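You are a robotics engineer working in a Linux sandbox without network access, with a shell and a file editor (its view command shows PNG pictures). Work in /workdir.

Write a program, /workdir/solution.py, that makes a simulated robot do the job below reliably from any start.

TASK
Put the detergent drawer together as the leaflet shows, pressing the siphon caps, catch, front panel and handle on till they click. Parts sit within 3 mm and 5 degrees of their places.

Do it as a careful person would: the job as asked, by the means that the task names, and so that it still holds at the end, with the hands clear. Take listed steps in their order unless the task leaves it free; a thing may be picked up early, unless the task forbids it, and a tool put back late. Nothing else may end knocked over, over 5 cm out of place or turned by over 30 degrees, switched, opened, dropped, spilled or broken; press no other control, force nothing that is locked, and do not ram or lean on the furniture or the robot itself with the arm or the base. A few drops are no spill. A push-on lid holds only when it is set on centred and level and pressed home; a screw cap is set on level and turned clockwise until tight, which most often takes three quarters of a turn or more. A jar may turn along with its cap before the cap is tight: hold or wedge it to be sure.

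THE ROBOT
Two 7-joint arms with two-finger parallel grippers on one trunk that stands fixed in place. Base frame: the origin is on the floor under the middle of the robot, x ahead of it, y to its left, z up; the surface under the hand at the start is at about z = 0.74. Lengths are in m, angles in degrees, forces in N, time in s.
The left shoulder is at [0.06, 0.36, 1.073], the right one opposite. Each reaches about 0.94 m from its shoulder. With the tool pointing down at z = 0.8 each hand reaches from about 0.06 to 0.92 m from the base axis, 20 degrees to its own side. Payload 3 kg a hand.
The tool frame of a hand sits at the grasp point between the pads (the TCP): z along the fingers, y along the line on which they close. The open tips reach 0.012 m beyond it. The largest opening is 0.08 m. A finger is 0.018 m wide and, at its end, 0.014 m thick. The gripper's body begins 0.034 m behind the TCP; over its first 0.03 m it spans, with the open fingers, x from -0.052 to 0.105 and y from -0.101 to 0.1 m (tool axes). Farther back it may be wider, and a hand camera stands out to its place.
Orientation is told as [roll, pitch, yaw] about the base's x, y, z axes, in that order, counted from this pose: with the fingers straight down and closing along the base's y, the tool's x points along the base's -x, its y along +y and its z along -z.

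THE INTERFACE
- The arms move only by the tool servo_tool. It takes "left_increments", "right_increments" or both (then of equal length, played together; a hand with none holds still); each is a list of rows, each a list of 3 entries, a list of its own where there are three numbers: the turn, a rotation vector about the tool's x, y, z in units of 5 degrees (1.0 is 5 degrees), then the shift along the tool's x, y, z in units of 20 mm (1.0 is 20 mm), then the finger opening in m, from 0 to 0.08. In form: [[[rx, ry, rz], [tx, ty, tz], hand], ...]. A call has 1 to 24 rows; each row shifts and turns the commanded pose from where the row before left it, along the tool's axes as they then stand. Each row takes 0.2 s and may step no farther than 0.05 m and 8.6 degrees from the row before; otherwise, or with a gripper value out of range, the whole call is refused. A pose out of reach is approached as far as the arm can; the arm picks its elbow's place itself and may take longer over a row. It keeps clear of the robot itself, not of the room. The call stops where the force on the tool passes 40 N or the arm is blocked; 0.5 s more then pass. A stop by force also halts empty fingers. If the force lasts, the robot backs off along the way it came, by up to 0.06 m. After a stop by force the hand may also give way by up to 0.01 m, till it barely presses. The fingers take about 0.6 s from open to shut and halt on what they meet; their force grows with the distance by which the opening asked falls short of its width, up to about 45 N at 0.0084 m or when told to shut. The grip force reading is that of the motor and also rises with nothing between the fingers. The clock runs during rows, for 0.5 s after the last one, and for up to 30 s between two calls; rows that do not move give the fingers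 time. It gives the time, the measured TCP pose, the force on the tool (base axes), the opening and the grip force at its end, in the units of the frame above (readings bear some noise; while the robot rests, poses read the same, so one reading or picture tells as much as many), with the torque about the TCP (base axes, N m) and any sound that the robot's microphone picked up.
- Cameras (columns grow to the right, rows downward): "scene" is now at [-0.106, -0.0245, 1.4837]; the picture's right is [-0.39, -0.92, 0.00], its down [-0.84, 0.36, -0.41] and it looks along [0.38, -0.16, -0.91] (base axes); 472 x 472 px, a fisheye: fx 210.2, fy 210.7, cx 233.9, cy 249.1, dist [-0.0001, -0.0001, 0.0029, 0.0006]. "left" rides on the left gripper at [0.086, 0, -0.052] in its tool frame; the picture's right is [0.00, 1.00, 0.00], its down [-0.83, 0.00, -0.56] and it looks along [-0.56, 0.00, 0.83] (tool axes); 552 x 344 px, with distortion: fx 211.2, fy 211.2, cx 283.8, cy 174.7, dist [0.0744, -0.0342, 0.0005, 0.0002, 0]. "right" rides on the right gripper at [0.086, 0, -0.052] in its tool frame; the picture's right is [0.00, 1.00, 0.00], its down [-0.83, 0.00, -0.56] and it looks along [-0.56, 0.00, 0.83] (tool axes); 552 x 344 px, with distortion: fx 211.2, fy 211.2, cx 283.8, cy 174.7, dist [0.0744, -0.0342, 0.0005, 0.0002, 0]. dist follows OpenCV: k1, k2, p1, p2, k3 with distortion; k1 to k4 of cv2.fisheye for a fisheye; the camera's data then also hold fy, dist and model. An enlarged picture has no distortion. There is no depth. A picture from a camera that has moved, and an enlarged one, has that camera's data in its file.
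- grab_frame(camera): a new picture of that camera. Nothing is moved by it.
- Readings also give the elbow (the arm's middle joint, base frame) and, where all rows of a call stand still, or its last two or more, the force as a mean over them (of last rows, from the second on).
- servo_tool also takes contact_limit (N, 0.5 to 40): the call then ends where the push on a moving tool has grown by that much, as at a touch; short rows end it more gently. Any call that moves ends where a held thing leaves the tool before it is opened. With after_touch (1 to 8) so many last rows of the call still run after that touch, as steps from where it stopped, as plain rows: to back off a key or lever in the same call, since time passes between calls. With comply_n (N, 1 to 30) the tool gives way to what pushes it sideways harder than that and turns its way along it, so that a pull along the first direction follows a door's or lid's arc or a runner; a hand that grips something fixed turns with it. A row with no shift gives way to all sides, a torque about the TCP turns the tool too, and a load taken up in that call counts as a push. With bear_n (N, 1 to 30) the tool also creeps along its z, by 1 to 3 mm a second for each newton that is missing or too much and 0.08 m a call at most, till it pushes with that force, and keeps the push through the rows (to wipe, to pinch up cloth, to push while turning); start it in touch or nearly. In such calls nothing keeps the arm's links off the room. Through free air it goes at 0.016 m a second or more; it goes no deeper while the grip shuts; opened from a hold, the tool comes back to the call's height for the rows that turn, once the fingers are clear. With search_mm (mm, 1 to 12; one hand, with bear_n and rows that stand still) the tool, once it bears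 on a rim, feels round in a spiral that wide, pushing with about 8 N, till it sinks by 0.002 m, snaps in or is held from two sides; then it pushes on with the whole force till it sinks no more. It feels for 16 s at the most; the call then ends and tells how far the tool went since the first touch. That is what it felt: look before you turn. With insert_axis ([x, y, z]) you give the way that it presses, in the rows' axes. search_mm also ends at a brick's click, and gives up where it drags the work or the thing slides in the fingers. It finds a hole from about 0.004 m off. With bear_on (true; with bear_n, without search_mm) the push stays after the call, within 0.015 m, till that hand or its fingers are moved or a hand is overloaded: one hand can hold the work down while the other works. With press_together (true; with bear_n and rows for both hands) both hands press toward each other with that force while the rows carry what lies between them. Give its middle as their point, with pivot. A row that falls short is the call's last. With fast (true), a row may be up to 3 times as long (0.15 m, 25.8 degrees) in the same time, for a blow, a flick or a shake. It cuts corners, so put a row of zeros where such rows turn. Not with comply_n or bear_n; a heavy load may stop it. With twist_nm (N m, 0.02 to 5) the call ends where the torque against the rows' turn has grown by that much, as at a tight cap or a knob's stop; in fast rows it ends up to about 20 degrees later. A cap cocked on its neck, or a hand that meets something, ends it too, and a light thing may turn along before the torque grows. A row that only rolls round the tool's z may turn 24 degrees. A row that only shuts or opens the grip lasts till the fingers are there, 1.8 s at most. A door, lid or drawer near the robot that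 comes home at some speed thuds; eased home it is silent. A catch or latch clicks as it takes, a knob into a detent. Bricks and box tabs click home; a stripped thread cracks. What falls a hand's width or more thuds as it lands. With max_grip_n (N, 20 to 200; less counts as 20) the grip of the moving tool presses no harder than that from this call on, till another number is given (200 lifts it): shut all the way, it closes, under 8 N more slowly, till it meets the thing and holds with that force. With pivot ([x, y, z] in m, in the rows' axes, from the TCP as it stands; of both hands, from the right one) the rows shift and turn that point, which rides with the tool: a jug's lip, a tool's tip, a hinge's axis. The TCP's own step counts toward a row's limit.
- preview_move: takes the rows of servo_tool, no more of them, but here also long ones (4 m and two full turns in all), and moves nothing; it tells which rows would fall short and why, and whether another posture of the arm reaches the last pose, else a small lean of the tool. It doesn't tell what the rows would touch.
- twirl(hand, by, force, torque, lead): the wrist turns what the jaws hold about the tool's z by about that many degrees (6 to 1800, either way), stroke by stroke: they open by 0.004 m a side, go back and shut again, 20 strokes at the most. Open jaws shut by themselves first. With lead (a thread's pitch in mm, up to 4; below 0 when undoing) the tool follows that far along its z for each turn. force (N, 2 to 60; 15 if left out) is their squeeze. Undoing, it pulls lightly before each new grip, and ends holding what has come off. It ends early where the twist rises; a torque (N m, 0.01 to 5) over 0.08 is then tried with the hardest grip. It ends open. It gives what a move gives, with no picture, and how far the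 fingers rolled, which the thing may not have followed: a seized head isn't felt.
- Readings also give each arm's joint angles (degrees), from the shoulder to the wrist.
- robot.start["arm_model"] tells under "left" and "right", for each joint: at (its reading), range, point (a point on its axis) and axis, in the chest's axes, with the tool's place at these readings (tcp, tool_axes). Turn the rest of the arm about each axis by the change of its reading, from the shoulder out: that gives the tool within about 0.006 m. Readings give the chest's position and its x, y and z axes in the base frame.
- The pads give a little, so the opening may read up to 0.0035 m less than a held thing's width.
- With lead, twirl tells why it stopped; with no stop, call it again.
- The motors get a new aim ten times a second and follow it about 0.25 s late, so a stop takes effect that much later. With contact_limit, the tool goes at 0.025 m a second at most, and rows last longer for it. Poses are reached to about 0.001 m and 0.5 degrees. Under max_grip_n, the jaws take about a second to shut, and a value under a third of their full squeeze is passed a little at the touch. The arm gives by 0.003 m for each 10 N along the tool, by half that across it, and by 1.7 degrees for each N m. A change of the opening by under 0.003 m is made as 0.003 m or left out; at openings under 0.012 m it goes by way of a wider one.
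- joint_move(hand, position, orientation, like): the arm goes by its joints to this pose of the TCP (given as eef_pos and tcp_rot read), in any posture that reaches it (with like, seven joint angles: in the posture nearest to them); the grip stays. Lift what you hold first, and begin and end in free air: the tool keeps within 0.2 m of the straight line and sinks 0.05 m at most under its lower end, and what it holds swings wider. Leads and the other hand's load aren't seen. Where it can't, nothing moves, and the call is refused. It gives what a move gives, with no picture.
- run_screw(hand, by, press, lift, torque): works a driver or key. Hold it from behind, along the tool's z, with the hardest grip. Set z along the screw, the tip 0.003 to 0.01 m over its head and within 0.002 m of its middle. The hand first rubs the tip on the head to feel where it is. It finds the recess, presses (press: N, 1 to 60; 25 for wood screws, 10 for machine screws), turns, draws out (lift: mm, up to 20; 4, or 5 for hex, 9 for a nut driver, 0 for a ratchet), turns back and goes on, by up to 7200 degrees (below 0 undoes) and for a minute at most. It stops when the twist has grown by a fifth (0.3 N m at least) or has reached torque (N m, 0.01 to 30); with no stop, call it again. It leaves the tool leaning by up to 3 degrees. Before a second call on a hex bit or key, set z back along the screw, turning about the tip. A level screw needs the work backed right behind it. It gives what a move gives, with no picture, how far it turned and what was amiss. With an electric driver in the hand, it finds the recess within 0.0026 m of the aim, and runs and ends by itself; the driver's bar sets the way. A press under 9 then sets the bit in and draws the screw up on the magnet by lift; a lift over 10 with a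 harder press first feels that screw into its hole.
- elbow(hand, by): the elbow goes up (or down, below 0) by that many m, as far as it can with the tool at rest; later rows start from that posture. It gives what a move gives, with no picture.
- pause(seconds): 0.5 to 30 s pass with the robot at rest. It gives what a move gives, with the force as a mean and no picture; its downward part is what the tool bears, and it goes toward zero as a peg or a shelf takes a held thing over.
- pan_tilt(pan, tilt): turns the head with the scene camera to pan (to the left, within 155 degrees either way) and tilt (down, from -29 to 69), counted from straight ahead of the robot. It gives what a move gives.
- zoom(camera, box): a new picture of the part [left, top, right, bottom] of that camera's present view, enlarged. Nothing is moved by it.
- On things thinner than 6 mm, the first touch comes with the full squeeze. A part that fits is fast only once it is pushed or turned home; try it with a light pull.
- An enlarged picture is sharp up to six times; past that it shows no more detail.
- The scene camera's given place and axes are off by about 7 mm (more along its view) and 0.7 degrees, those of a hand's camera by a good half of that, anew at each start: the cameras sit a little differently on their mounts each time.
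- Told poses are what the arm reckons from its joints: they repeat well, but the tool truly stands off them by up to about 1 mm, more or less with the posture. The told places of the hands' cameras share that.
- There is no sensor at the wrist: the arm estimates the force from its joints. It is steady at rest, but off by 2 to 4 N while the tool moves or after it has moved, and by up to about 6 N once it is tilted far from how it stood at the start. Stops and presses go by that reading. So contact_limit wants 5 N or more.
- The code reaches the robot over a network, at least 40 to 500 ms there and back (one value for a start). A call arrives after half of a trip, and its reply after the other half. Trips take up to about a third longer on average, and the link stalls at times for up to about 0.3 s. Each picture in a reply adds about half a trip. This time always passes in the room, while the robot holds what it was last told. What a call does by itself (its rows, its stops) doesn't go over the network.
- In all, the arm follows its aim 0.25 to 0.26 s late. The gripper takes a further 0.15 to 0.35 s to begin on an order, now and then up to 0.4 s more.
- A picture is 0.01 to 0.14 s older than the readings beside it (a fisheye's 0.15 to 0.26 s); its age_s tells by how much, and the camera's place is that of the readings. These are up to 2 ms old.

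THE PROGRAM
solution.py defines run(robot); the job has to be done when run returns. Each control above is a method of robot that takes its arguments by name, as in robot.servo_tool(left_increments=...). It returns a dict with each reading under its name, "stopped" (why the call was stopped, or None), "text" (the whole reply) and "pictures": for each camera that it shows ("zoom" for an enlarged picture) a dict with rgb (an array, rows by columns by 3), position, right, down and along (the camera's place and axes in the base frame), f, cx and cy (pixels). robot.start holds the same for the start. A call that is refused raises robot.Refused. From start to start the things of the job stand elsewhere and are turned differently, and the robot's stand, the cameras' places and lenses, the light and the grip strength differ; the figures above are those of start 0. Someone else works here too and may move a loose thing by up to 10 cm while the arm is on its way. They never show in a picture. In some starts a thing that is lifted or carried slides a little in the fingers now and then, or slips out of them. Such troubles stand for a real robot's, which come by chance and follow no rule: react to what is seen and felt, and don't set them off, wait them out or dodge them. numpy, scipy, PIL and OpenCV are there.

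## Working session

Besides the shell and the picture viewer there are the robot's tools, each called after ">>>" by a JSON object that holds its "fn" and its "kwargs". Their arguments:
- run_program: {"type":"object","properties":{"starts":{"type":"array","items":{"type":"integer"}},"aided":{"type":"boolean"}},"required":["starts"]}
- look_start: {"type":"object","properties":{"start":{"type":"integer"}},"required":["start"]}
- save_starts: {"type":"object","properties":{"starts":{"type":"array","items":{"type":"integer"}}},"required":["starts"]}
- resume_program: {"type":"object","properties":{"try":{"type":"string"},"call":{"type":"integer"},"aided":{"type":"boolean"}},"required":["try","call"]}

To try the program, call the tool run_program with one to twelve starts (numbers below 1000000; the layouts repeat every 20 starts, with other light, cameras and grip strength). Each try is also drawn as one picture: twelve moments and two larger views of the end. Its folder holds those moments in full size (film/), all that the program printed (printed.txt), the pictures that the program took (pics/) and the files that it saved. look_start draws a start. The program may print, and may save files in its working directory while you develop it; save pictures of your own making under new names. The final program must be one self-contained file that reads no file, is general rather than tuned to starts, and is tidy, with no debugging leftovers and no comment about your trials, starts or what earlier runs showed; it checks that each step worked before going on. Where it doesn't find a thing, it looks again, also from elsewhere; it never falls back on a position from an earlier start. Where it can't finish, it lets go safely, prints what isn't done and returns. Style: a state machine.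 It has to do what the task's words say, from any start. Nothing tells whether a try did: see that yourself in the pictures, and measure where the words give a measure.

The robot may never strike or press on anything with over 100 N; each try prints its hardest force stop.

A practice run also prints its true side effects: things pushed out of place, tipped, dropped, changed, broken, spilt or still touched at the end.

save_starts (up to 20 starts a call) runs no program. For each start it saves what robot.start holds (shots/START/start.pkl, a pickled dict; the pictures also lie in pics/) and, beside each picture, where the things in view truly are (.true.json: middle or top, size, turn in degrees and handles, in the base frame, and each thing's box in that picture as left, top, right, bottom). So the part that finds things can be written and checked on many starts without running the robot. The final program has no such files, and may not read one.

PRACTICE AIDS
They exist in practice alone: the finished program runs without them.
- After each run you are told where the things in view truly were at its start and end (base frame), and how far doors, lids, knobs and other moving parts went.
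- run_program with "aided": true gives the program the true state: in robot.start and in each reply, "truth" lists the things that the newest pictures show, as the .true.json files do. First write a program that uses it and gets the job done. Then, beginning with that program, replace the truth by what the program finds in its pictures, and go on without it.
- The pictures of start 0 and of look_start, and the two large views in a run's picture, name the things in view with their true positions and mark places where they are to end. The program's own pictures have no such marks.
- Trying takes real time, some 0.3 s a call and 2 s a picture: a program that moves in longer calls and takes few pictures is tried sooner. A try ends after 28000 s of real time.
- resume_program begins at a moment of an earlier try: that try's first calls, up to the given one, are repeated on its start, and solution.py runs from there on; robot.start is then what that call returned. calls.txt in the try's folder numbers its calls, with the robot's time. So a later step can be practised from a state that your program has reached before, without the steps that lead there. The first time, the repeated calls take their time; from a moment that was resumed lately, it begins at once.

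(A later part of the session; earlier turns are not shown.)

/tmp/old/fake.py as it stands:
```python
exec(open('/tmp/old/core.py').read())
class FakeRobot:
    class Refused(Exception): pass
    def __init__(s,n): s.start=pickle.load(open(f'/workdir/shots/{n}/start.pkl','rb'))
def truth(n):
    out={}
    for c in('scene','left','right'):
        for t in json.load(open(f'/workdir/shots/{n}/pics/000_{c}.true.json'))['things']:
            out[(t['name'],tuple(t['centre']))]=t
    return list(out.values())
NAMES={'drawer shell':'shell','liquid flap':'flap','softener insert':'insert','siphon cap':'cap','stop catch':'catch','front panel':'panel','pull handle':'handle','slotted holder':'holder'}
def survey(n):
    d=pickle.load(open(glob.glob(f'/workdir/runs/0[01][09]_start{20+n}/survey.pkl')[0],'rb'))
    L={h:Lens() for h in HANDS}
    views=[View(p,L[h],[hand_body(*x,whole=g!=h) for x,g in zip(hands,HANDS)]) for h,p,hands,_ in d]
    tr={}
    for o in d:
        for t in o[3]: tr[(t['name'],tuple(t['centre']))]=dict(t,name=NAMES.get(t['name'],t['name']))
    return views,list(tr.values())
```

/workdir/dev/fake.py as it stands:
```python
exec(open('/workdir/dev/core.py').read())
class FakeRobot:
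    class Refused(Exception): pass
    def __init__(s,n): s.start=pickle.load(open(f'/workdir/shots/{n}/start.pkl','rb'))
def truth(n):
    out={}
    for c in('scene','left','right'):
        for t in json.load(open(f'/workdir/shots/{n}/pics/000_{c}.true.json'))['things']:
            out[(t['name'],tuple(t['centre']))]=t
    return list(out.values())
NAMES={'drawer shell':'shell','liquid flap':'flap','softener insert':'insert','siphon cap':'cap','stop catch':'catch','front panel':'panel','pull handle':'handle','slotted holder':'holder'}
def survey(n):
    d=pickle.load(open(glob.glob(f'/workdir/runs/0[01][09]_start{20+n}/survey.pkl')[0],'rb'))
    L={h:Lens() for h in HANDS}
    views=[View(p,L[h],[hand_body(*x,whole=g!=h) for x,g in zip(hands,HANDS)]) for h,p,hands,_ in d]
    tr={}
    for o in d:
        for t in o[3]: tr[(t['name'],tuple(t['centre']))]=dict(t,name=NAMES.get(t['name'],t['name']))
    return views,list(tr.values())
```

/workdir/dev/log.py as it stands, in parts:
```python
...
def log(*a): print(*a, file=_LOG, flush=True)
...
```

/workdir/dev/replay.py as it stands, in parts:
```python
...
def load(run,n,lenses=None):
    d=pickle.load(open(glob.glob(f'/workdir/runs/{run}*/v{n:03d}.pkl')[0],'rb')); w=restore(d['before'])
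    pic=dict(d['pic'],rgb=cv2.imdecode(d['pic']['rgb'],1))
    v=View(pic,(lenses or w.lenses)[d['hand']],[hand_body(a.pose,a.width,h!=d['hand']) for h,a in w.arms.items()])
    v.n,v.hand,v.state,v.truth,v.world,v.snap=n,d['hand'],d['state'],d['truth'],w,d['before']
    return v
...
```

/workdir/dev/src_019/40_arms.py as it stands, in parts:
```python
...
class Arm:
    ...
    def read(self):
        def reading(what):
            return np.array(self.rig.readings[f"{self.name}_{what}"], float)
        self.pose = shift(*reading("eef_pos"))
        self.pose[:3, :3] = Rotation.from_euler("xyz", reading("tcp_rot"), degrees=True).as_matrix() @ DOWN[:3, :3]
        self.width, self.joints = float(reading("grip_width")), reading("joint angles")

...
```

>>> {"fn": "run_program", "kwargs": {"starts": [80,81,82,83,84,85,86,87], "aided": true}}

```text
start 80: the program ran to its end; ended at 1030 s after 445 calls; force stops 0; side effects: none; picture: runs/019_start80/film.png
truly, at the start (base frame, m): drawer shell middle [0.64, -0.074, 0.765], turned -86.0 degrees; long divider middle [0.522, 0.232, 0.781], turned 14.0 degrees; short divider middle [0.483, 0.162, 0.781], turned -76.0 degrees; liquid flap middle [0.454, 0.273, 0.781], turned -76.0 degrees; softener insert middle [0.727, -0.229, 0.77], turned -70.0 degrees; siphon cap middle [0.471, -0.191, 0.749], turned 49.0 degrees; siphon cap middle [0.521, -0.213, 0.756], turned -60.0 degrees; stop catch middle [0.429, -0.325, 0.755], turned -90.0 degrees; front panel middle [0.578, 0.246, 0.788], turned -76.0 degrees; pull handle middle [0.78, -0.409, 0.754], turned -4.0 degrees; slotted holder middle [0.522, 0.232, 0.757], turned -76.0 degrees
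truly, at the end (base frame, m): drawer shell middle [0.601, -0.095, 0.765], turned -86.0 degrees; long divider middle [0.605, -0.106, 0.775], turned 94.0 degrees; short divider middle [0.608, -0.139, 0.775], turned -86.0 degrees; liquid flap middle [0.577, -0.288, 0.741], turned -178.0 degrees; softener insert middle [0.554, -0.144, 0.774], turned 94.0 degrees; siphon cap middle [0.678, -0.135, 0.764], turned -58.0 degrees; stop catch middle [0.71, -0.052, 0.79], turned -86.0 degrees; front panel middle [0.487, -0.103, 0.78], turned -86.0 degrees; pull handle middle [0.773, -0.425, 0.748], turned 5.0 degrees; slotted holder middle [0.52, 0.231, 0.757], turned -75.0 degrees
Not done: flap, short divider, cap, cap, insert, catch, panel, handle
Not done: handle
The drawer is put together.

start 81: the program ran to its end; ended at 733 s after 359 calls; force stops 0; side effects: none; picture: runs/019_start81/film.png
truly, at the start (base frame, m): drawer shell middle [0.546, -0.047, 0.765], turned -92.0 degrees; long divider middle [0.578, 0.221, 0.781], turned -15.0 degrees; short divider middle [0.51, 0.18, 0.781], turned -105.0 degrees; liquid flap middle [0.541, 0.291, 0.781], turned -105.0 degrees; softener insert middle [0.587, -0.227, 0.77], turned -108.0 degrees; siphon cap middle [0.542, -0.309, 0.756], turned -77.0 degrees; siphon cap middle [0.477, -0.235, 0.756], turned -81.0 degrees; stop catch middle [0.499, -0.39, 0.755], turned -56.0 degrees; front panel middle [0.635, 0.205, 0.788], turned -105.0 degrees; pull handle middle [0.593, -0.348, 0.754], turned -85.0 degrees; slotted holder middle [0.578, 0.221, 0.757], turned -105.0 degrees; leaflet middle [0.869, -0.066, 0.873], turned -89.0 degrees
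truly, at the end (base frame, m): drawer shell middle [0.549, -0.047, 0.765], turned -91.0 degrees; long divider middle [0.552, -0.059, 0.775], turned 89.0 degrees; short divider middle [0.551, -0.092, 0.775], turned -91.0 degrees; liquid flap middle [0.553, -0.013, 0.775], turned -91.0 degrees; softener insert middle [0.497, -0.091, 0.774], turned 89.0 degrees; siphon cap middle [0.622, -0.093, 0.764], turned -50.0 degrees; stop catch middle [0.661, -0.013, 0.79], turned 89.0 degrees; front panel middle [0.435, -0.045, 0.78], turned -91.0 degrees; pull handle middle [0.424, -0.045, 0.804], turned -91.0 degrees; slotted holder middle [0.576, 0.221, 0.757], turned -105.0 degrees
The drawer is put together.

start 82: the program ran to its end; ended at 1304 s after 574 calls; force stops 0; side effects: none; picture: runs/019_start82/film.png
truly, at the start (base frame, m): drawer shell middle [0.622, 0.011, 0.765], turned 82.0 degrees; long divider middle [0.666, 0.309, 0.781], turned -16.0 degrees; short divider middle [0.597, 0.269, 0.781], turned -106.0 degrees; liquid flap middle [0.629, 0.379, 0.781], turned -106.0 degrees; softener insert middle [0.47, 0.193, 0.77], turned 139.0 degrees; siphon cap middle [0.61, -0.146, 0.749], turned -52.0 degrees; stop catch middle [0.565, -0.268, 0.748], turned -4.0 degrees; front panel middle [0.722, 0.292, 0.788], turned -106.0 degrees; pull handle middle [0.671, -0.28, 0.754], turned -62.0 degrees; slotted holder middle [0.666, 0.309, 0.757], turned -106.0 degrees; leaflet middle [0.931, -0.028, 0.873], turned -92.0 degrees
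truly, at the end (base frame, m): drawer shell middle [0.581, 0.051, 0.765], turned 156.0 degrees; long divider middle [0.569, 0.053, 0.775], turned -24.0 degrees; short divider middle [0.532, 0.07, 0.796], turned 157.0 degrees; liquid flap middle [0.61, 0.034, 0.775], turned -24.0 degrees; softener insert middle [0.561, 0.117, 0.774], turned 156.0 degrees; siphon cap middle [0.509, 0.003, 0.764], turned 106.0 degrees; siphon cap middle [0.56, 0.116, 0.764], turned 2.0 degrees; stop catch middle [0.567, -0.065, 0.79], turned 156.0 degrees; front panel middle [0.627, 0.156, 0.78], turned 156.0 degrees; pull handle middle [0.632, 0.166, 0.804], turned 156.0 degrees; slotted holder middle [0.666, 0.309, 0.757], turned -106.0 degrees
Not done: short divider, cap, cap, insert, catch, panel, handle
The drawer is put together.

start 83: the program ran to its end; ended at 1381 s after 581 calls; force stops 0; side effects: none; picture: runs/019_start83/film.png
truly, at the start (base frame, m): drawer shell middle [0.645, -0.08, 0.765], turned -90.0 degrees; long divider middle [0.612, 0.187, 0.781], turned 24.0 degrees; short divider middle [0.584, 0.112, 0.781], turned -66.0 degrees; liquid flap middle [0.538, 0.218, 0.781], turned -66.0 degrees; softener insert middle [0.721, -0.288, 0.77], turned -2.0 degrees; siphon cap middle [0.575, -0.205, 0.749], turned 160.0 degrees; siphon cap middle [0.557, -0.276, 0.749], turned 36.0 degrees; stop catch middle [0.596, -0.371, 0.755], turned -111.0 degrees; front panel middle [0.665, 0.21, 0.788], turned -66.0 degrees; pull handle middle [0.626, -0.286, 0.754], turned 68.0 degrees; slotted holder middle [0.612, 0.187, 0.757], turned -66.0 degrees
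truly, at the end (base frame, m): drawer shell middle [0.606, -0.118, 0.765], turned -90.0 degrees; long divider middle [0.624, 0.04, 0.75], turned -73.0 degrees; short divider middle [0.609, -0.163, 0.775], turned -90.0 degrees; liquid flap middle [0.609, -0.086, 0.775], turned -90.0 degrees; softener insert middle [0.555, -0.163, 0.774], turned -90.0 degrees; siphon cap middle [0.679, -0.163, 0.764], turned -122.0 degrees; stop catch middle [0.699, -0.135, 0.759], turned -74.0 degrees; front panel middle [0.492, -0.118, 0.78], turned -90.0 degrees; pull handle middle [0.48, -0.118, 0.804], turned -90.0 degrees
Not done: long divider, flap, short divider, cap, cap, insert, catch, panel, handle
Not done: catch, panel, handle
The drawer is put together.

start 84: the program ran to its end; ended at 855 s after 365 calls; force stops 0; side effects: none; picture: runs/019_start84/film.png
truly, at the start (base frame, m): drawer shell middle [0.617, -0.076, 0.765], turned 180.0 degrees; long divider middle [0.718, 0.196, 0.781], turned -17.0 degrees; short divider middle [0.648, 0.157, 0.781], turned -107.0 degrees; liquid flap middle [0.682, 0.267, 0.781], turned -107.0 degrees; softener insert middle [0.792, -0.285, 0.77], turned 58.0 degrees; siphon cap middle [0.646, -0.283, 0.749], turned 55.0 degrees; siphon cap middle [0.704, -0.27, 0.756], turned -95.0 degrees; stop catch middle [0.625, -0.41, 0.755], turned -87.0 degrees; front panel middle [0.774, 0.179, 0.788], turned -107.0 degrees; pull handle middle [0.663, -0.466, 0.754], turned 0.0 degrees; slotted holder middle [0.718, 0.196, 0.757], turned -107.0 degrees
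truly, at the end (base frame, m): drawer shell middle [0.618, -0.076, 0.765], turned 180.0 degrees; long divider middle [0.606, -0.079, 0.775], turned 0.0 degrees; short divider middle [0.573, -0.079, 0.775], turned 0.0 degrees; liquid flap middle [0.651, -0.079, 0.775], turned 0.0 degrees; softener insert middle [0.572, -0.025, 0.774], turned 0.0 degrees; siphon cap middle [0.573, -0.149, 0.764], turned 126.0 degrees; stop catch middle [0.653, -0.188, 0.79], turned 0.0 degrees; front panel middle [0.618, 0.038, 0.78], turned -180.0 degrees; pull handle middle [0.638, -0.004, 0.782], turned 119.0 degrees
Not done: handle
The drawer is put together.

start 85: the program ran to its end; ended at 1225 s after 463 calls; force stops 0; side effects: none; picture: runs/019_start85/film.png
truly, at the start (base frame, m): drawer shell middle [0.528, -0.147, 0.765], turned -123.0 degrees; long divider middle [0.549, 0.149, 0.781], turned -19.0 degrees; short divider middle [0.478, 0.112, 0.781], turned -109.0 degrees; liquid flap middle [0.516, 0.221, 0.781], turned -109.0 degrees; softener insert middle [0.612, -0.352, 0.77], turned -172.0 degrees; siphon cap middle [0.498, -0.354, 0.749], turned -168.0 degrees; siphon cap middle [0.492, -0.426, 0.756], turned -83.0 degrees; stop catch middle [0.404, -0.347, 0.748], turned -75.0 degrees; front panel middle [0.605, 0.13, 0.788], turned -109.0 degrees; pull handle middle [0.62, -0.512, 0.754], turned -29.0 degrees; slotted holder middle [0.549, 0.149, 0.757], turned -109.0 degrees; leaflet middle [0.895, -0.177, 0.873], turned -86.0 degrees
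truly, at the end (base frame, m): drawer shell middle [0.531, -0.146, 0.765], turned -123.0 degrees; long divider middle [0.527, -0.157, 0.775], turned 57.0 degrees; short divider middle [0.509, -0.185, 0.775], turned -123.0 degrees; liquid flap middle [0.552, -0.119, 0.775], turned -122.0 degrees; softener insert middle [0.464, -0.155, 0.774], turned -123.0 degrees; siphon cap middle [0.568, -0.223, 0.764], turned -56.0 degrees; stop catch middle [0.644, -0.177, 0.79], turned 57.0 degrees; front panel middle [0.435, -0.084, 0.78], turned -123.0 degrees; pull handle middle [0.447, -0.278, 0.754], turned -71.0 degrees
Not done: handle
The drawer is put together.

start 86: the program ran to its end; ended at 3327 s after 1219 calls; force stops 0; side effects: none; picture: runs/019_start86/film.png
truly, at the start (base frame, m): drawer shell middle [0.607, -0.134, 0.765], turned -94.0 degrees; long divider middle [0.658, 0.186, 0.781], turned 5.0 degrees; short divider middle [0.608, 0.124, 0.781], turned -85.0 degrees; liquid flap middle [0.598, 0.238, 0.781], turned -85.0 degrees; softener insert middle [0.614, -0.321, 0.77], turned -158.0 degrees; siphon cap middle [0.53, -0.277, 0.749], turned 69.0 degrees; siphon cap middle [0.523, -0.432, 0.756], turned -55.0 degrees; stop catch middle [0.583, -0.45, 0.748], turned 157.0 degrees; front panel middle [0.716, 0.191, 0.788], turned -85.0 degrees; pull handle middle [0.69, -0.488, 0.754], turned -115.0 degrees; slotted holder middle [0.658, 0.186, 0.757], turned -85.0 degrees
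truly, at the end (base frame, m): drawer shell middle [0.691, -0.071, 0.765], turned 175.0 degrees; long divider middle [0.679, -0.074, 0.775], turned -4.0 degrees; short divider middle [0.737, -0.072, 0.775], turned 0.0 degrees; liquid flap middle [0.724, -0.078, 0.775], turned 176.0 degrees; softener insert middle [0.683, -0.321, 0.782], turned -157.0 degrees; siphon cap middle [0.64, -0.141, 0.764], turned -127.0 degrees; siphon cap middle [0.629, -0.014, 0.76], turned -62.0 degrees; stop catch middle [0.583, -0.45, 0.748], turned 157.0 degrees; front panel middle [0.718, 0.191, 0.788], turned -85.0 degrees; pull handle middle [0.69, -0.488, 0.754], turned -115.0 degrees
Not done: short divider, cap, cap, insert, catch, panel, handle
Not done: cap, insert, catch, panel, handle
Not done: insert, catch, panel, handle
Not done: catch, panel, handle
Not done: panel, handle
Not done: handle
The drawer is put together.

start 87: the program ran to its end; ended at 1654 s after 632 calls; force stops 0; side effects: none; picture: runs/019_start87/film.png
truly, at the start (base frame, m): drawer shell middle [0.661, -0.039, 0.765], turned 7.0 degrees; long divider middle [0.691, 0.302, 0.781], turned -6.0 degrees; short divider middle [0.63, 0.251, 0.781], turned -96.0 degrees; liquid flap middle [0.642, 0.365, 0.781], turned -96.0 degrees; softener insert middle [0.844, -0.339, 0.77], turned 5.0 degrees; siphon cap middle [0.487, -0.037, 0.749], turned -85.0 degrees; siphon cap middle [0.538, -0.241, 0.756], turned -92.0 degrees; stop catch middle [0.552, -0.304, 0.755], turned -79.0 degrees; front panel middle [0.749, 0.296, 0.788], turned -96.0 degrees; pull handle middle [0.729, -0.273, 0.754], turned -111.0 degrees; slotted holder middle [0.691, 0.302, 0.757], turned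 -96.0 degrees
truly, at the end (base frame, m): drawer shell middle [0.558, -0.306, 0.765], turned 88.0 degrees; long divider middle [0.555, -0.293, 0.775], turned 88.0 degrees; short divider middle [0.534, -0.259, 0.745], turned 88.0 degrees; liquid flap middle [0.554, -0.339, 0.775], turned 88.0 degrees; softener insert middle [0.61, -0.262, 0.774], turned -92.0 degrees; siphon cap middle [0.489, -0.037, 0.749], turned -19.0 degrees; stop catch middle [0.444, -0.337, 0.79], turned -93.0 degrees; front panel middle [0.749, 0.296, 0.788], turned -96.0 degrees; pull handle middle [0.686, -0.304, 0.754], turned 88.0 degrees
Not done: short divider, cap, cap, insert, catch, panel, handle
Not done: cap, cap, insert, catch, panel, handle
Not done: panel, handle
Not done: handle
The drawer is put together.
```

```bash
cd /workdir && python3 dev/summ.py 019 | cut -c1-2300
```

```text
019_start80 END t1030 calls 445 views 115 cpu 192 real 1233 
    | long c0: SURVEY(c0) Lok | flap c52:p<L>aglc[thud][let fall 10/14] DROPPED(c61)  SEARCH(c62) [level]p<R>ag SLIDE(c81) p<R>aglc[thud] SURVEY(c92)  DROPPED(c93)  SEARCH(c94) [level]p<R>ag[missed w0.0]ap<R>ag[missed w0.0]ap<R>ag[missed w0.0]ap<R>ag[missed w0.0]ap<R>ag[missed w0.0]ap<R>ag[missed w0.0] GIVEUP(c163)  | short c165:p<L>aglcAIcAcAIPok | cap c197:p<L>DRokp<R>aglc[thud][let fall 3/20] DROPPED(c245)  SEARCH(c246) [level]Rok | insert c280:p<R>agl DROPPED(c287)  SEARCH(c288) [level]Rok | catch c319:Rok | panel c340:Lok | handle c372:p<R>aglc[thud][let fall 3/16] DROPPED(c380)  SEARCH(c381) [askew]p[no plan] SURVEY(c393) p[no plan] SURVEY(c401) p[no plan] SURVEY(c409) p[no plan] SURVEY(c417) p[no plan] SURVEY(c425) p[no plan] SURVEY(c433) p[no plan] GIVEUP(c441)  | None c443:p FIN(c443) 
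019_start81 END t733 calls 359 views 78 cpu 53 real 851 
    | long c0: SURVEY(c0) p<L>aglc[let fall 3/20] DROPPED(c32)  SEARCH(c33) [askew]Lok | flap c64:Lok | short c84:Lok | cap c105:p<R>aglc[thud][let fall 6/20] DROPPED(c118)  SEARCH(c119) [level]p<R>Dp<R>DRokRok | insert c205:Rok | catch c224:p<R>aglc[thud][let fall 15/25] DROPPED(c234)  SEARCH(c235) [level]p<R>DRok | panel c283:p<L>aglc[thud][let fall 5/13] DROPPED(c293)  SEARCH(c294) [askew]Rok | handle c333:Rok | None c356:p FIN(c356) 
019_start82 END t1304 calls 574 views 168 cpu 321 real 1581 
    | long c0: SURVEY(c0) Lok | flap c37:Lok | short c61:p<L>aglc[let fall 27/28] DROPPED(c74)  SEARCH(c75) [askew]p<L>ag SLIDE(c92) p<L>a SEARCH(c99) [not found] SURVEY(c110) p SEARCH(c136) [not found] SURVEY(c147) p SEARCH(c172) [not found] SURVEY(c182) p[no plan] SURVEY(c207) p[no plan] SURVEY(c232) p[no plan] SURVEY(c256) p[no plan] GIVEUP(c280)  | cap c283:p<R>aglc[thud][let fall 24/25] DROPPED(c294)  SEARCH(c295) [J][level]p<L>DRokp<L>aglcAIPoU* | insert c386:p<L>aglc[thud][let fall 3/8] DROPPED(c397)  SEARCH(c398) [level]p<L>aglcAIcAIcAIcAIPok | catch c454:p<R>ap<R>DRok | panel c497:p<L>aglc[thud][let fall 7/18] DROPPED(c510)  SEARCH(c511) [askew]Lok | handle c550:Rok | None c571:p FIN(c571) 
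019_start83 END t1381 calls 581 views 174 cpu 355 real 1674 
    | long c0: SURVEY(c0) p<L>aglc[let fall 9/15] DROPPED(c32)  SEARCH(c33) [askew]p[no plan] SURVEY(c44) p[no plan] SURVEY(c53) p[no plan] SURVEY(c62) p[no plan] SURVEY(c71) p[no plan] SURVEY(c80) p[no plan] GIVEUP(c89)  | flap c92:Lok | short c110:p<R>aglc[let fall 3/11] DROPPED(c122)  SEARCH(c123) [askew]Rok | cap c157:p<R>aglc[let fall 8/14] DROPPED(c167)  SEARCH(c168) [level]p<R>Dp<R>DRokp<R>Dp<R>DRok | insert c273:p<R>aglc[thud][let fall 6/17] DROPPED(c285)  SEARCH(c286) [level]Rok | catch c316:p<R>ag SLIDE(c322) p<R>aglc[thud][let fall 10/12] DROPPED(c336)  SEARCH(c337) [not found] SURVEY(c349) p SEARCH(c376) [not found] SURVEY(c388) p SEARCH(c412) [not found] SURVEY(c424) p[no plan] SURVEY(c449) p[no plan] SURVEY(c474) p[no plan] SURVEY(c498) p[no plan] GIVEUP(c522)  | panel c525:Lok | handle c556:Rok | None c579:p FIN(c579) 
019_start84 END t855 calls 365 views 92 cpu 106 real 962 
    | long c0: SURVEY(c0) Lok | flap c41:Lok | short c60:Lok | cap c80:p<R>DRokp<R>aglc[thud][let fall 5/12] DROPPED(c130)  SEARCH(c131) [level]Rok | insert c165:Rok | catch c186:p<R>aglc[thud][let fall 13/17] DROPPED(c197)  SEARCH(c198) [level]Rok | panel c228:p<L>aglc[thud][let fall 5/15] DROPPED(c241)  SEARCH(c242) [askew]Lok | handle c285:p<R>aglc[let fall 24/29] DROPPED(c297)  SEARCH(c298) [askew]p[no plan] SURVEY(c311) p[no plan] SURVEY(c321) p[no plan] SURVEY(c329) p[no plan] SURVEY(c337) p[no plan] SURVEY(c345) p[no plan] SURVEY(c353) p[no plan] GIVEUP(c361)  | None c363:p FIN(c363) 
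019_start85 END t1224 calls 462 views 117 cpu 238 real 1473 
    | long c0: SURVEY(c0) p<R>aglc[let fall 18/20] DROPPED(c45)  SEARCH(c46) [askew]p<R>aglcA DROPPED(c67)  SEARCH(c68) [at seat]pU | flap c83:p<L>aglcAIcAcAI DROPPED(c111)  SEARCH(c112) [at seat]pU | short c129:Rok | cap c149:p<R>Dp<R>DRokRok | insert c218:p<R>aglc[let fall 12/23] DROPPED(c229)  SEARCH(c230) [askew]p<R>DRok | catch c276:p<L>ap<L>a[short][J]glcDp<R>a[J]glcAIP*ok | panel c337:p<L>aglc[let fall 10/12] DROPPED(c348)  SEARCH(c349) [askew]Rok | handle c386:p<R>aglc[let fall 10/18] DROPPED(c397)  SEARCH(c398) [level]p[no plan] SURVEY(c409) p[no plan] SURVEY(c418) p[no plan] SURVEY(c426) p[no plan] SURVEY(c434) p[no plan] SURVEY(c442) p[no plan] SURVEY(c450) p[no plan] GIVEUP(c458)  | None c460:p FIN(c460) 
019_start86 END t3327 calls 1219 views 495 cpu 1329 real 3901 
    | long c0: SURVEY(c0) Lok | flap c42:p<L>aglc[thud][let fall 4/13] DROPPED(c50)  SEARCH(c51) [askew]Lok | short c81:p<R>aglc[let fall 8/12] DROPPED(c92)  SEARCH(c93) [not found] SURVEY(c104) p SEARCH(c129) [not found] SURVEY(c141) p SEARCH(c165) [not found] SURVEY(c178) p[no plan] SURVEY(c203) p[no plan] SURVEY(c228) p[no plan] SURVEY(c253) p[no plan] GIVEUP(c277)  | cap c280:p<R>aglc[thud][let fall 6/9] DROPPED(c290)  SEARCH(c291) [askew]p<R>aglc[J]DRokp<R>aglc[thud][let fall 14/17] DROPPED(c353)  SEARCH(c354) [askew]p<R>ag SLIDE(c372) p<R>a SEARCH(c379) [not found] SURVEY(c389) p SEARCH(c413) [askew]p[no plan] SURVEY(c426) p[no plan] SURVEY(c450) p[no plan] SURVEY(c474) p[no plan] SURVEY(c498) p SEARCH(c525)  SURVEY(c525) p SEARCH(c553)  GIVEUP(c553)  | insert c555:p SEARCH(c555)  SURVEY(c555) p SEARCH(c581)  SURVEY(c581) p SEARCH(c605)  SURVEY(c605) p SEARCH(c631)  SURVEY(c631) p SEARCH(c658)  SURVEY(c658) p SEARCH(c686)  SURVEY(c686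) p SEARCH(c712)  GIVEUP(c712)  | catch c714:p SEARCH(c714)  SURVEY(c714) p SEARCH(c742)  SURVEY(c742) p SEARCH(c773)  SURVEY(c773) p SEARCH(c803)  SURVEY(c803) p SEARCH(c829)  SURVEY(c829) p SEARCH(c856)  SURVEY(c856) p SEARCH(c884)  GIVEUP(c884)  | panel c886:p SEARCH(c886)  SURVEY(c886) p SEARCH(c916)  SURVEY(c916) p SEARCH(c942)  SURVEY(c942) p SEARCH(c966)  SURVEY(c966) [short][J]p SEARCH(c992)  SURVEY(c992) p SEARCH(c1022)  SURVEY(c1022) p SEARCH(c1052)  GIVEUP(c1052)  | handle c1054:p SEARCH(c1054)  SURVEY(c1054) p SEARCH(c1082)  SURVEY(c1082) p SEARCH(c1106)  SURVEY(c1106) p SEARCH(c1130)  SURVEY(c1130) p SEARCH(c1154)  SURVEY(c1154) [short][J]p SEARCH(c1185)  SURVEY(c1185) p SEARCH(c1215)  GIVEUP(c1215)  | None c1217:p FIN(c1217) 
019_start87 END t1654 calls 632 views 215 cpu 485 real 1931 
    | long c0: SURVEY(c0) Lok | flap c39:Lok | short c60:p<L>aglc[let fall 14/19] DROPPED(c69)  SEARCH(c70) [askew]p<R>Dp<R>a SEARCH(c102) [askew]p<R>ag[missed w2.9]a SEARCH(c122) [askew]p<R>ag[missed w2.9]a SEARCH(c141) [askew]p<R>a SEARCH(c154)  SURVEY(c164) p SEARCH(c189) [not found] SURVEY(c201) p SEARCH(c225) [askew]p[no plan] SURVEY(c236) p[no plan] SURVEY(c244) p[no plan] SURVEY(c252) p[no plan] SURVEY(c260) p[no plan] GIVEUP(c268)  | cap c270:p[no plan] SURVEY(c270) p[no plan] SURVEY(c278) p[no plan] SURVEY(c286) p[no plan] SURVEY(c294) p[no plan] SURVEY(c302) p[no plan] SURVEY(c310) p[no plan] GIVEUP(c318) p<R>aglc[let fall 8/14] DROPPED(c330)  SEARCH(c331) [not found] SURVEY(c341) p<R>DRok | insert c387:p<R>aglc[let fall 11/16] DROPPED(c397)  SEARCH(c398) [not found] SURVEY(c409) p<R>Dp<R>DRok | catch c468:p<R>aRok | panel c492:p[no plan] SURVEY(c492) p[no plan] SURVEY(c500) p[no plan] SURVEY(c508) p[no plan] SURVEY(c516) p[no plan] SURVEY(c524) p[no plan] SURVEY(c532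) p[no plan] GIVEUP(c540)  | handle c542:p<R>aglcAIPoUp SEARCH(c568) [level]p[no plan] SURVEY(c579) p[no plan] SURVEY(c588) p[no plan] SURVEY(c596) p[no plan] SURVEY(c604) p[no plan] SURVEY(c612) p[no plan] SURVEY(c620) p[no plan] GIVEUP(c628)  | None c630:p FIN(c630) 
```

```bash
cd /workdir && ls runs | tr '\n' ' ' | cut -c1-1500; echo; for f in runs/01[679]*/log.txt; do grep -B7 "^DROPPED" $f | awk -v f=$(basename $(dirname $f)) 'BEGIN{RS="--\n"} !/let fall/{print f; print $0}' | grep -v "^    fit\|^    move\|^PLAN\|^APPROACH\|^$" | cut -c1-150; done | head -120
```

```text
002_start1 003_start1 004_start1 005_start1 006_start1 007_start1 008_start1 009_start20 009_start21 009_start22 009_start23 009_start24 009_start25 009_start26 009_start27 009_start28 009_start29 010_start30 010_start31 010_start32 010_start33 010_start34 010_start35 010_start36 010_start37 010_start38 010_start39 011_start1 012_start1 013_start1 014_start41 014_start42 014_start43 014_start46 015_start41 015_start42 015_start43 015_start46 016_start60 016_start64 016_start65 016_start67 016_start68 016_start69 016_start70 016_start71 016_start72 016_start73 017_start65 017_start68 017_start69 017_start70 017_start71 017_start72 017_start74 017_start75 017_start76 017_start77 017_start78 017_start79 018_start79 019_start80 019_start81 019_start82 019_start83 019_start84 019_start85 019_start86 019_start87 

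016_start60
GRASP short divider c63 t141 v19
    c66 l servo {'contact_limit': 8} z70.6 F [-0.9  0.2  1.4] w15.2 
LIFT short divider c67 t148 v19
CARRY short divider c68 t150 v19
    c70 l servo {} z171.4 F [-1.3  0.4 -0.4] w0.0 stopped in row 4 : the held thing left the tool; the commanded pose is now the measured one
DROPPED short divider c70 t155 v19
016_start65
GRASP short divider c78 t167 v23
    c81 r servo {'contact_limit': 8} z69.8 F [ 1.  -0.1 -1. ] w15.4 
LIFT short divider c82 t173 v23
CARRY short divider c83 t175 v23
    c84 r servo {} z169.7 F [-0.3 -1.5  0. ] w0.0 stopped in row 4 : the held thing left the tool; the commanded pose is now the measured one
DROPPED short divider c84 t176 v23
016_start69
LIFT cap c136 t325 v33
CARRY cap c137 t328 v33
SET_DOWN cap c139 t336 v33
    c142 r servo {} z56.1 F [-0.5  1.7 -0.4] w0.0 stopped in row 1 : the held thing left the tool; the commanded pose is now the measured one
    c143 r servo {'contact_limit': 6} z48.8 F [-2.1 -0.6  1. ] w0.0 stopped in row 5 : 
DROPPED cap c143 t341 v34
016_start71
GRASP short divider c79 t160 v21
    c81 l servo {'contact_limit': 8} z70.0 F [-0.4 -0.1  0.6] w15.0 
LIFT short divider c82 t166 v21
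    c83 l servo {} z110.5 F [-0.6  0.9 -0.7] w0.0 stopped in row 6 : the held thing left the tool; the commanded pose is now the measured one
DROPPED short divider c83 t167 v21
016_start72
GRASP long divider c21 t57 v9
    c24 l servo {'contact_limit': 8} z70.7 F [ 1.8 -0.1  1.2] w15.1 
LIFT long divider c25 t63 v9
CARRY long divider c26 t65 v9
    c29 l servo {} z170.4 F [ 0.1 -0.5 -0.2] w0.0 stopped in row 6 : the held thing left the tool; the commanded pose is now the measured one
DROPPED long divider c29 t73 v9
017_start71
    in hand [0.0 1.0 10.9 | -1.1 0.5 0.3] shell [622.9 -75.4 740.0 | -0.0 0.1 -25.0]
CARRY panel c201 t372 v49
    c202 l servo {} z138.4 F [ 0.2 -0.1 -1.5] w0.0 stopped in row 1 : the held thing left the tool; the commanded pose is now the measured one
DROPPED panel c202 t373 v49
019_start80
GRASP flap c87 t234 v25
    c89 r servo {'contact_limit': 8} z12.2 F [-1.5  1.2  4.1] w73.8 
    shut w60.8
LIFT flap c90 t241 v25
CARRY flap c91 t243 v25
    c92 r servo {} z118.0 F [-0.6  0.1 -0.5] w10.8 stopped in row 19 : the held thing left the tool; the commanded pose is now the measured one heard:
SURVEY flap c92 t247 v25
DROPPED flap c93 t250 v25
019_start80
GRASP insert c282 t617 v68
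    c285 r servo {'contact_limit': 8} z58.3 F [-0.6  0.3  1.4] w16.6 
    shut w3.2
LIFT insert c286 t624 v68
    c287 r servo {} z95.8 F [-2.4 -0.3 -0.5] w0.0 stopped in row 6 : the held thing left the tool; the commanded pose is now the measured one
DROPPED insert c287 t626 v68
019_start85
    c60 r servo {'contact_limit': 8} z90.1 F [ 0.1 -0.7  2. ] w14.9 
    shut w2.2
LIFT long divider c61 t168 v18
CARRY long divider c62 t170 v18
ALIGN long divider c64 t178 v18
    c67 l servo {} z310.4 F [-1.1  0.6  0. ] w79.9 stopped in row 1 : the held thing left the tool; the commanded pose is now the measured one
DROPPED long divider c67 t180 v20
019_start85
    in hand [-0.3 0.8 9.2 | 0.6 0.2 0.4] shell [532.7 -148.3 740.5 | -0.0 0.1 -122.6]
INSERT flap c108 t268 v34
    home 2 [0.1 0.1 0.2 | -0.1 0.2 0.0]
    c111 l servo {'contact_limit': 8} z133.5 F [-0.5  0.   0.5] w0.0 stopped in row 5 : the held thing left the tool; the commanded pose is now the me
DROPPED flap c111 t274 v34
```

```bash
cd /workdir && sed -n '/^DROPPED flap c61/,/^GRASP flap c11[0-9]/p' runs/019_start80/log.txt | cut -c1-260 | head -70
```

```text
DROPPED flap c61 t150 v18
SEARCH flap c62 t151 v18
    find flap [19, 20, 21, 22] [598.  29. 760.] ('[573.1 52.5 741.4 | 90.0 0.0 101.9]', array([603.,  59., 741.]), 'tilt 90') truth [([0.605, 0.058, 0.741], -78.0, 90)]
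    ! level
PLAN flap c75 t179 v22
    move right None [603.1 -93.3 740.4 | 0.0 -0.1 -85.9] pick [557.6 -0.7 788.7 | -179.9 0.0 -175.9] w3 cost 0.0 early 0
    cpu 49
APPROACH flap c75 t179 v22
    fit shell [23] 0.52 [-0.4 1.2 0.1 | -0.0 -0.0 -0.0]
GRASP flap c78 t218 v23
    c80 r servo {'contact_limit': 8} z49.1 F [-1.2  0.9  0.5] w15.1 
    shut w2.9
SLIDE flap c81 t224 v23
    fit shell [24] 0.56 [-0.5 0.6 0.3 | -0.0 -0.0 0.1]
PLAN flap c85 t229 v24
    move right flap [580.0 -449.0 741.5 | 90.0 0.0 0.0] pick [603.4 58.8 751.8 | 180.0 -0.0 -78.1] w62 cost 1.6 early 0
APPROACH flap c85 t229 v24
    fit flap [25] 0.70 [-1.2 -0.1 0.8 | -0.0 1.9 -0.0]
    fit flap [25] 0.14 [3.8 -0.0 5.3 | -0.0 -7.4 0.0]
    fit flap [25] 0.24 [-10.0 0.0 -3.4 | 0.0 19.1 -0.0]
    fit flap [25] 0.09 [2.0 0.0 1.9 | -0.0 -2.0 0.0]
    fit flap [25] 0.71 [0.3 -0.1 0.9 | -0.0 0.0 -0.0]
GRASP flap c87 t234 v25
    c89 r servo {'contact_limit': 8} z12.2 F [-1.5  1.2  4.1] w73.8 
    shut w60.8
LIFT flap c90 t241 v25
CARRY flap c91 t243 v25
    c92 r servo {} z118.0 F [-0.6  0.1 -0.5] w10.8 stopped in row 19 : the held thing left the tool; the commanded pose is now the measured one heard: thud
SURVEY flap c92 t247 v25
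DROPPED flap c93 t250 v25
SEARCH flap c94 t252 v25
    posture off right 36 [ 20.7  14.8 -36.1 127.9  34.5  47.   59.8]
    find flap [26, 27, 28, 29] [ 579. -480.  760.] ('[579.5 -435.6 741.6 | 90.0 -0.0 1.9]', array([ 580., -467.,  742.]), 'tilt 90') truth [([0.58, -0.467, 0.741], -178.0, 90)]
    ! level
PLAN flap c108 t281 v29
    move right flap seat pick [581.4 -495.6 754.9 | 180.0 -45.0 91.9] w41 cost 22.6 early 26
APPROACH flap c108 t281 v29
    fit flap [30] 0.70 [-0.4 -0.1 0.6 | -0.0 1.9 0.0]
    fit flap [30] 0.15 [5.4 0.0 6.0 | -0.0 -10.0 0.0]
    fit flap [30] 0.14 [-3.5 -0.0 5.5 | -0.0 8.8 -0.0]
    fit flap [30] 0.10 [1.0 -0.0 -0.7 | -0.0 2.3 0.0]
    fit flap [30] 0.69 [0.3 -0.1 0.6 | -0.0 -0.0 0.0]
GRASP flap c112 t293 v30
```

```bash
cd /workdir && sed -n '/^GRASP flap c112/,/^GIVE_UP/p' runs/019_start80/log.txt | grep -v "0\.[012]. \[" | cut -c1-200 | head -40; python3 - <<'E'
import sys; sys.argv=['x']
exec(open('/workdir/dev/replay.py').read())
for n in (29,30,31,32,33,34,35):
    v=load('019_start80',n); print(n,[(t['centre'],t['yaw'],t['tilt']) for t in v.truth if 'flap' in t['name']])
E
```

```text
GRASP flap c112 t293 v30
    c114 r servo {'contact_limit': 8} z15.2 F [-2.1 -0.1  1.5] w53.3 
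    shut w0.0
    ! missed w0.0
APPROACH flap c117 t304 v30
    fit flap [31] 0.66 [0.5 -0.1 -1.5 | -0.0 -1.7 0.0]
    fit flap [31] 0.31 [-11.5 -0.0 -5.2 | 0.0 17.9 -0.0]
PLAN flap c119 t305 v31
    move right flap seat pick [577.3 -468.3 754.9 | 180.0 -45.0 88.3] w41 cost 21.7 early 26
APPROACH flap c119 t305 v31
    fit flap [32] 0.70 [1.1 -0.1 -0.1 | -0.0 -1.8 0.0]
    fit flap [32] 0.33 [9.9 -0.0 -4.8 | 0.0 -15.9 -0.0]
    fit flap [32] 0.71 [-0.0 -0.1 0.1 | -0.0 -0.1 0.0]
GRASP flap c121 t308 v32
    c123 r servo {'contact_limit': 8} z14.9 F [0.7 1.7 2.4] w52.9 
    shut w0.0
    ! missed w0.0
APPROACH flap c126 t318 v32
    fit flap [33] 0.63 [0.2 -0.1 -0.6 | -0.0 -2.6 0.0]
    fit flap [33] 0.30 [9.8 -0.1 -4.3 | 0.0 -17.4 0.0]
    fit flap [33] 0.62 [-10.7 -0.1 3.0 | -0.0 26.8 -0.0]
PLAN flap c128 t320 v33
    move right flap seat pick [571.5 -425.8 754.9 | 180.0 -45.0 87.4] w41 cost 21.7 early 26
APPROACH flap c128 t320 v33
    fit flap [34] 0.67 [-0.9 -0.1 0.3 | -0.0 2.3 0.0]
    fit flap [34] 0.68 [0.1 -0.1 0.3 | -0.0 -0.1 0.0]
GRASP flap c130 t323 v34
    c132 r servo {'contact_limit': 8} z15.1 F [-1.7  0.5  3.4] w52.6 
    shut w0.0
    ! missed w0.0
APPROACH flap c135 t333 v34
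    fit flap [35] 0.63 [-1.0 -0.1 -0.7 | -0.0 1.9 0.0]
    fit flap [35] 0.30 [10.8 -0.1 -3.9 | 0.0 -17.7 0.0]
PLAN flap c137 t334 v35
    move right flap seat pick [573.3 -387.5 754.9 | 180.0 -45.0 86.9] w41 cost 21.7 early 26
APPROACH flap c137 t334 v35
    fit flap [36] 0.69 [-0.5 -0.1 0.5 | -0.0 1.7 0.0]
    fit flap [36] 0.32 [10.7 -0.0 -5.3 | 0.0 -17.4 -0.0]
    fit flap [36] 0.70 [0.3 -0.1 0.5 | -0.0 -0.2 0.0]
GRASP flap c139 t337 v36
29 [([0.58, -0.467, 0.741], -178.0, 90)]
30 [([0.58, -0.467, 0.741], -178.0, 90)]
31 [([0.577, -0.444, 0.741], 178.0, 90)]
32 [([0.577, -0.444, 0.741], 178.0, 90)]
33 [([0.572, -0.402, 0.741], 177.0, 90)]
34 [([0.572, -0.402, 0.741], 177.0, 90)]
35 [([0.574, -0.363, 0.741], 177.0, 90)]
```

```bash
cd /workdir && python3 - <<'E'
import glob,re
tot=0
for f in sorted(glob.glob('runs/01[5679]*/log.txt')):
    out=[]; cur=None; n=0; last=None
    for l in open(f):
        m=re.match(r'([A-Z_]+) (.*?) c(\d+) t(\d+)',l)
        if m:
            st,cur,t=m[1],m[2],int(m[4])
            if st=='LIFT': n+=1; t0=t; last=None; inj=False
            if st=='DROPPED' and not inj: out.append('DROP %s +%ds'%(cur[:5],t-t0))
        if 'let fall' in l: inj=True
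        m=re.match(r'    in hand \[(.*?) \| (.*?)\]',l)
        if m:
            p=[float(x) for x in m[1].split()]; r=[float(x) for x in m[2].split()]
            if (abs(p[2])>2.2 or abs(r[1])>4) and (last is None or abs(p[2]-last)>1.5): out.append('%s z%.1f x%.1f r%.0f +%ds'%(cur[:5],p[2],p[0],r[1],t-t0))
            last=p[2]
    tot+=n; print(f[5:16],n,'; '.join(out))
print(tot)
E
```

```text
015_start41 9 
015_start42 13 flap z4.5 x-2.3 r1 +10s; DROP catch +7s
015_start43 13 
015_start46 14 DROP cap +3s
016_start60 3 DROP short +7s
016_start64 10 flap z10.9 x0.4 r0 +5s
016_start65 3 DROP short +3s
016_start67 11 
016_start68 11 
016_start69 9 DROP cap +16s; inser z5.2 x-0.3 r-0 +9s
016_start70 9 
016_start71 3 DROP short +1s
016_start72 1 DROP long  +10s
016_start73 10 
017_start65 12 inser z5.8 x0.6 r-0 +7s; catch z3.8 x0.5 r-1 +5s
017_start68 12 
017_start69 14 
017_start70 10 inser z-2.6 x-0.2 r-0 +9s
017_start71 10 short z4.1 x-0.7 r1 +6s; panel z10.9 x0.0 r0 +6s; DROP panel +12s
017_start72 13 
017_start74 11 long  z9.5 x1.2 r0 +9s
017_start75 9 
017_start76 11 flap z-2.6 x1.2 r-1 +6s
017_start77 5 
017_start78 13 short z-2.4 x0.4 r-0 +9s
017_start79 12 
019_start80 13 DROP flap +9s; short z4.8 x1.2 r-0 +26s; DROP inser +2s; panel z2.5 x0.7 r0 +13s
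019_start81 16 panel z2.4 x-1.2 r-0 +5s
019_start82 14 long  z4.9 x0.6 r-0 +12s; catch z3.7 x-0.7 r-0 +9s
019_start83 16 
019_start84 13 inser z-2.3 x-0.5 r-0 +5s
019_start85 16 DROP long  +12s; flap z2.7 x-0.8 r0 +11s; flap z9.2 x-0.4 r0 +32s; DROP flap +41s; cap z3.9 x1.1 r-0 +5s; inser z3.3 x0.7 r-0 +8s
019_start86 8 
019_start87 13 
360
```

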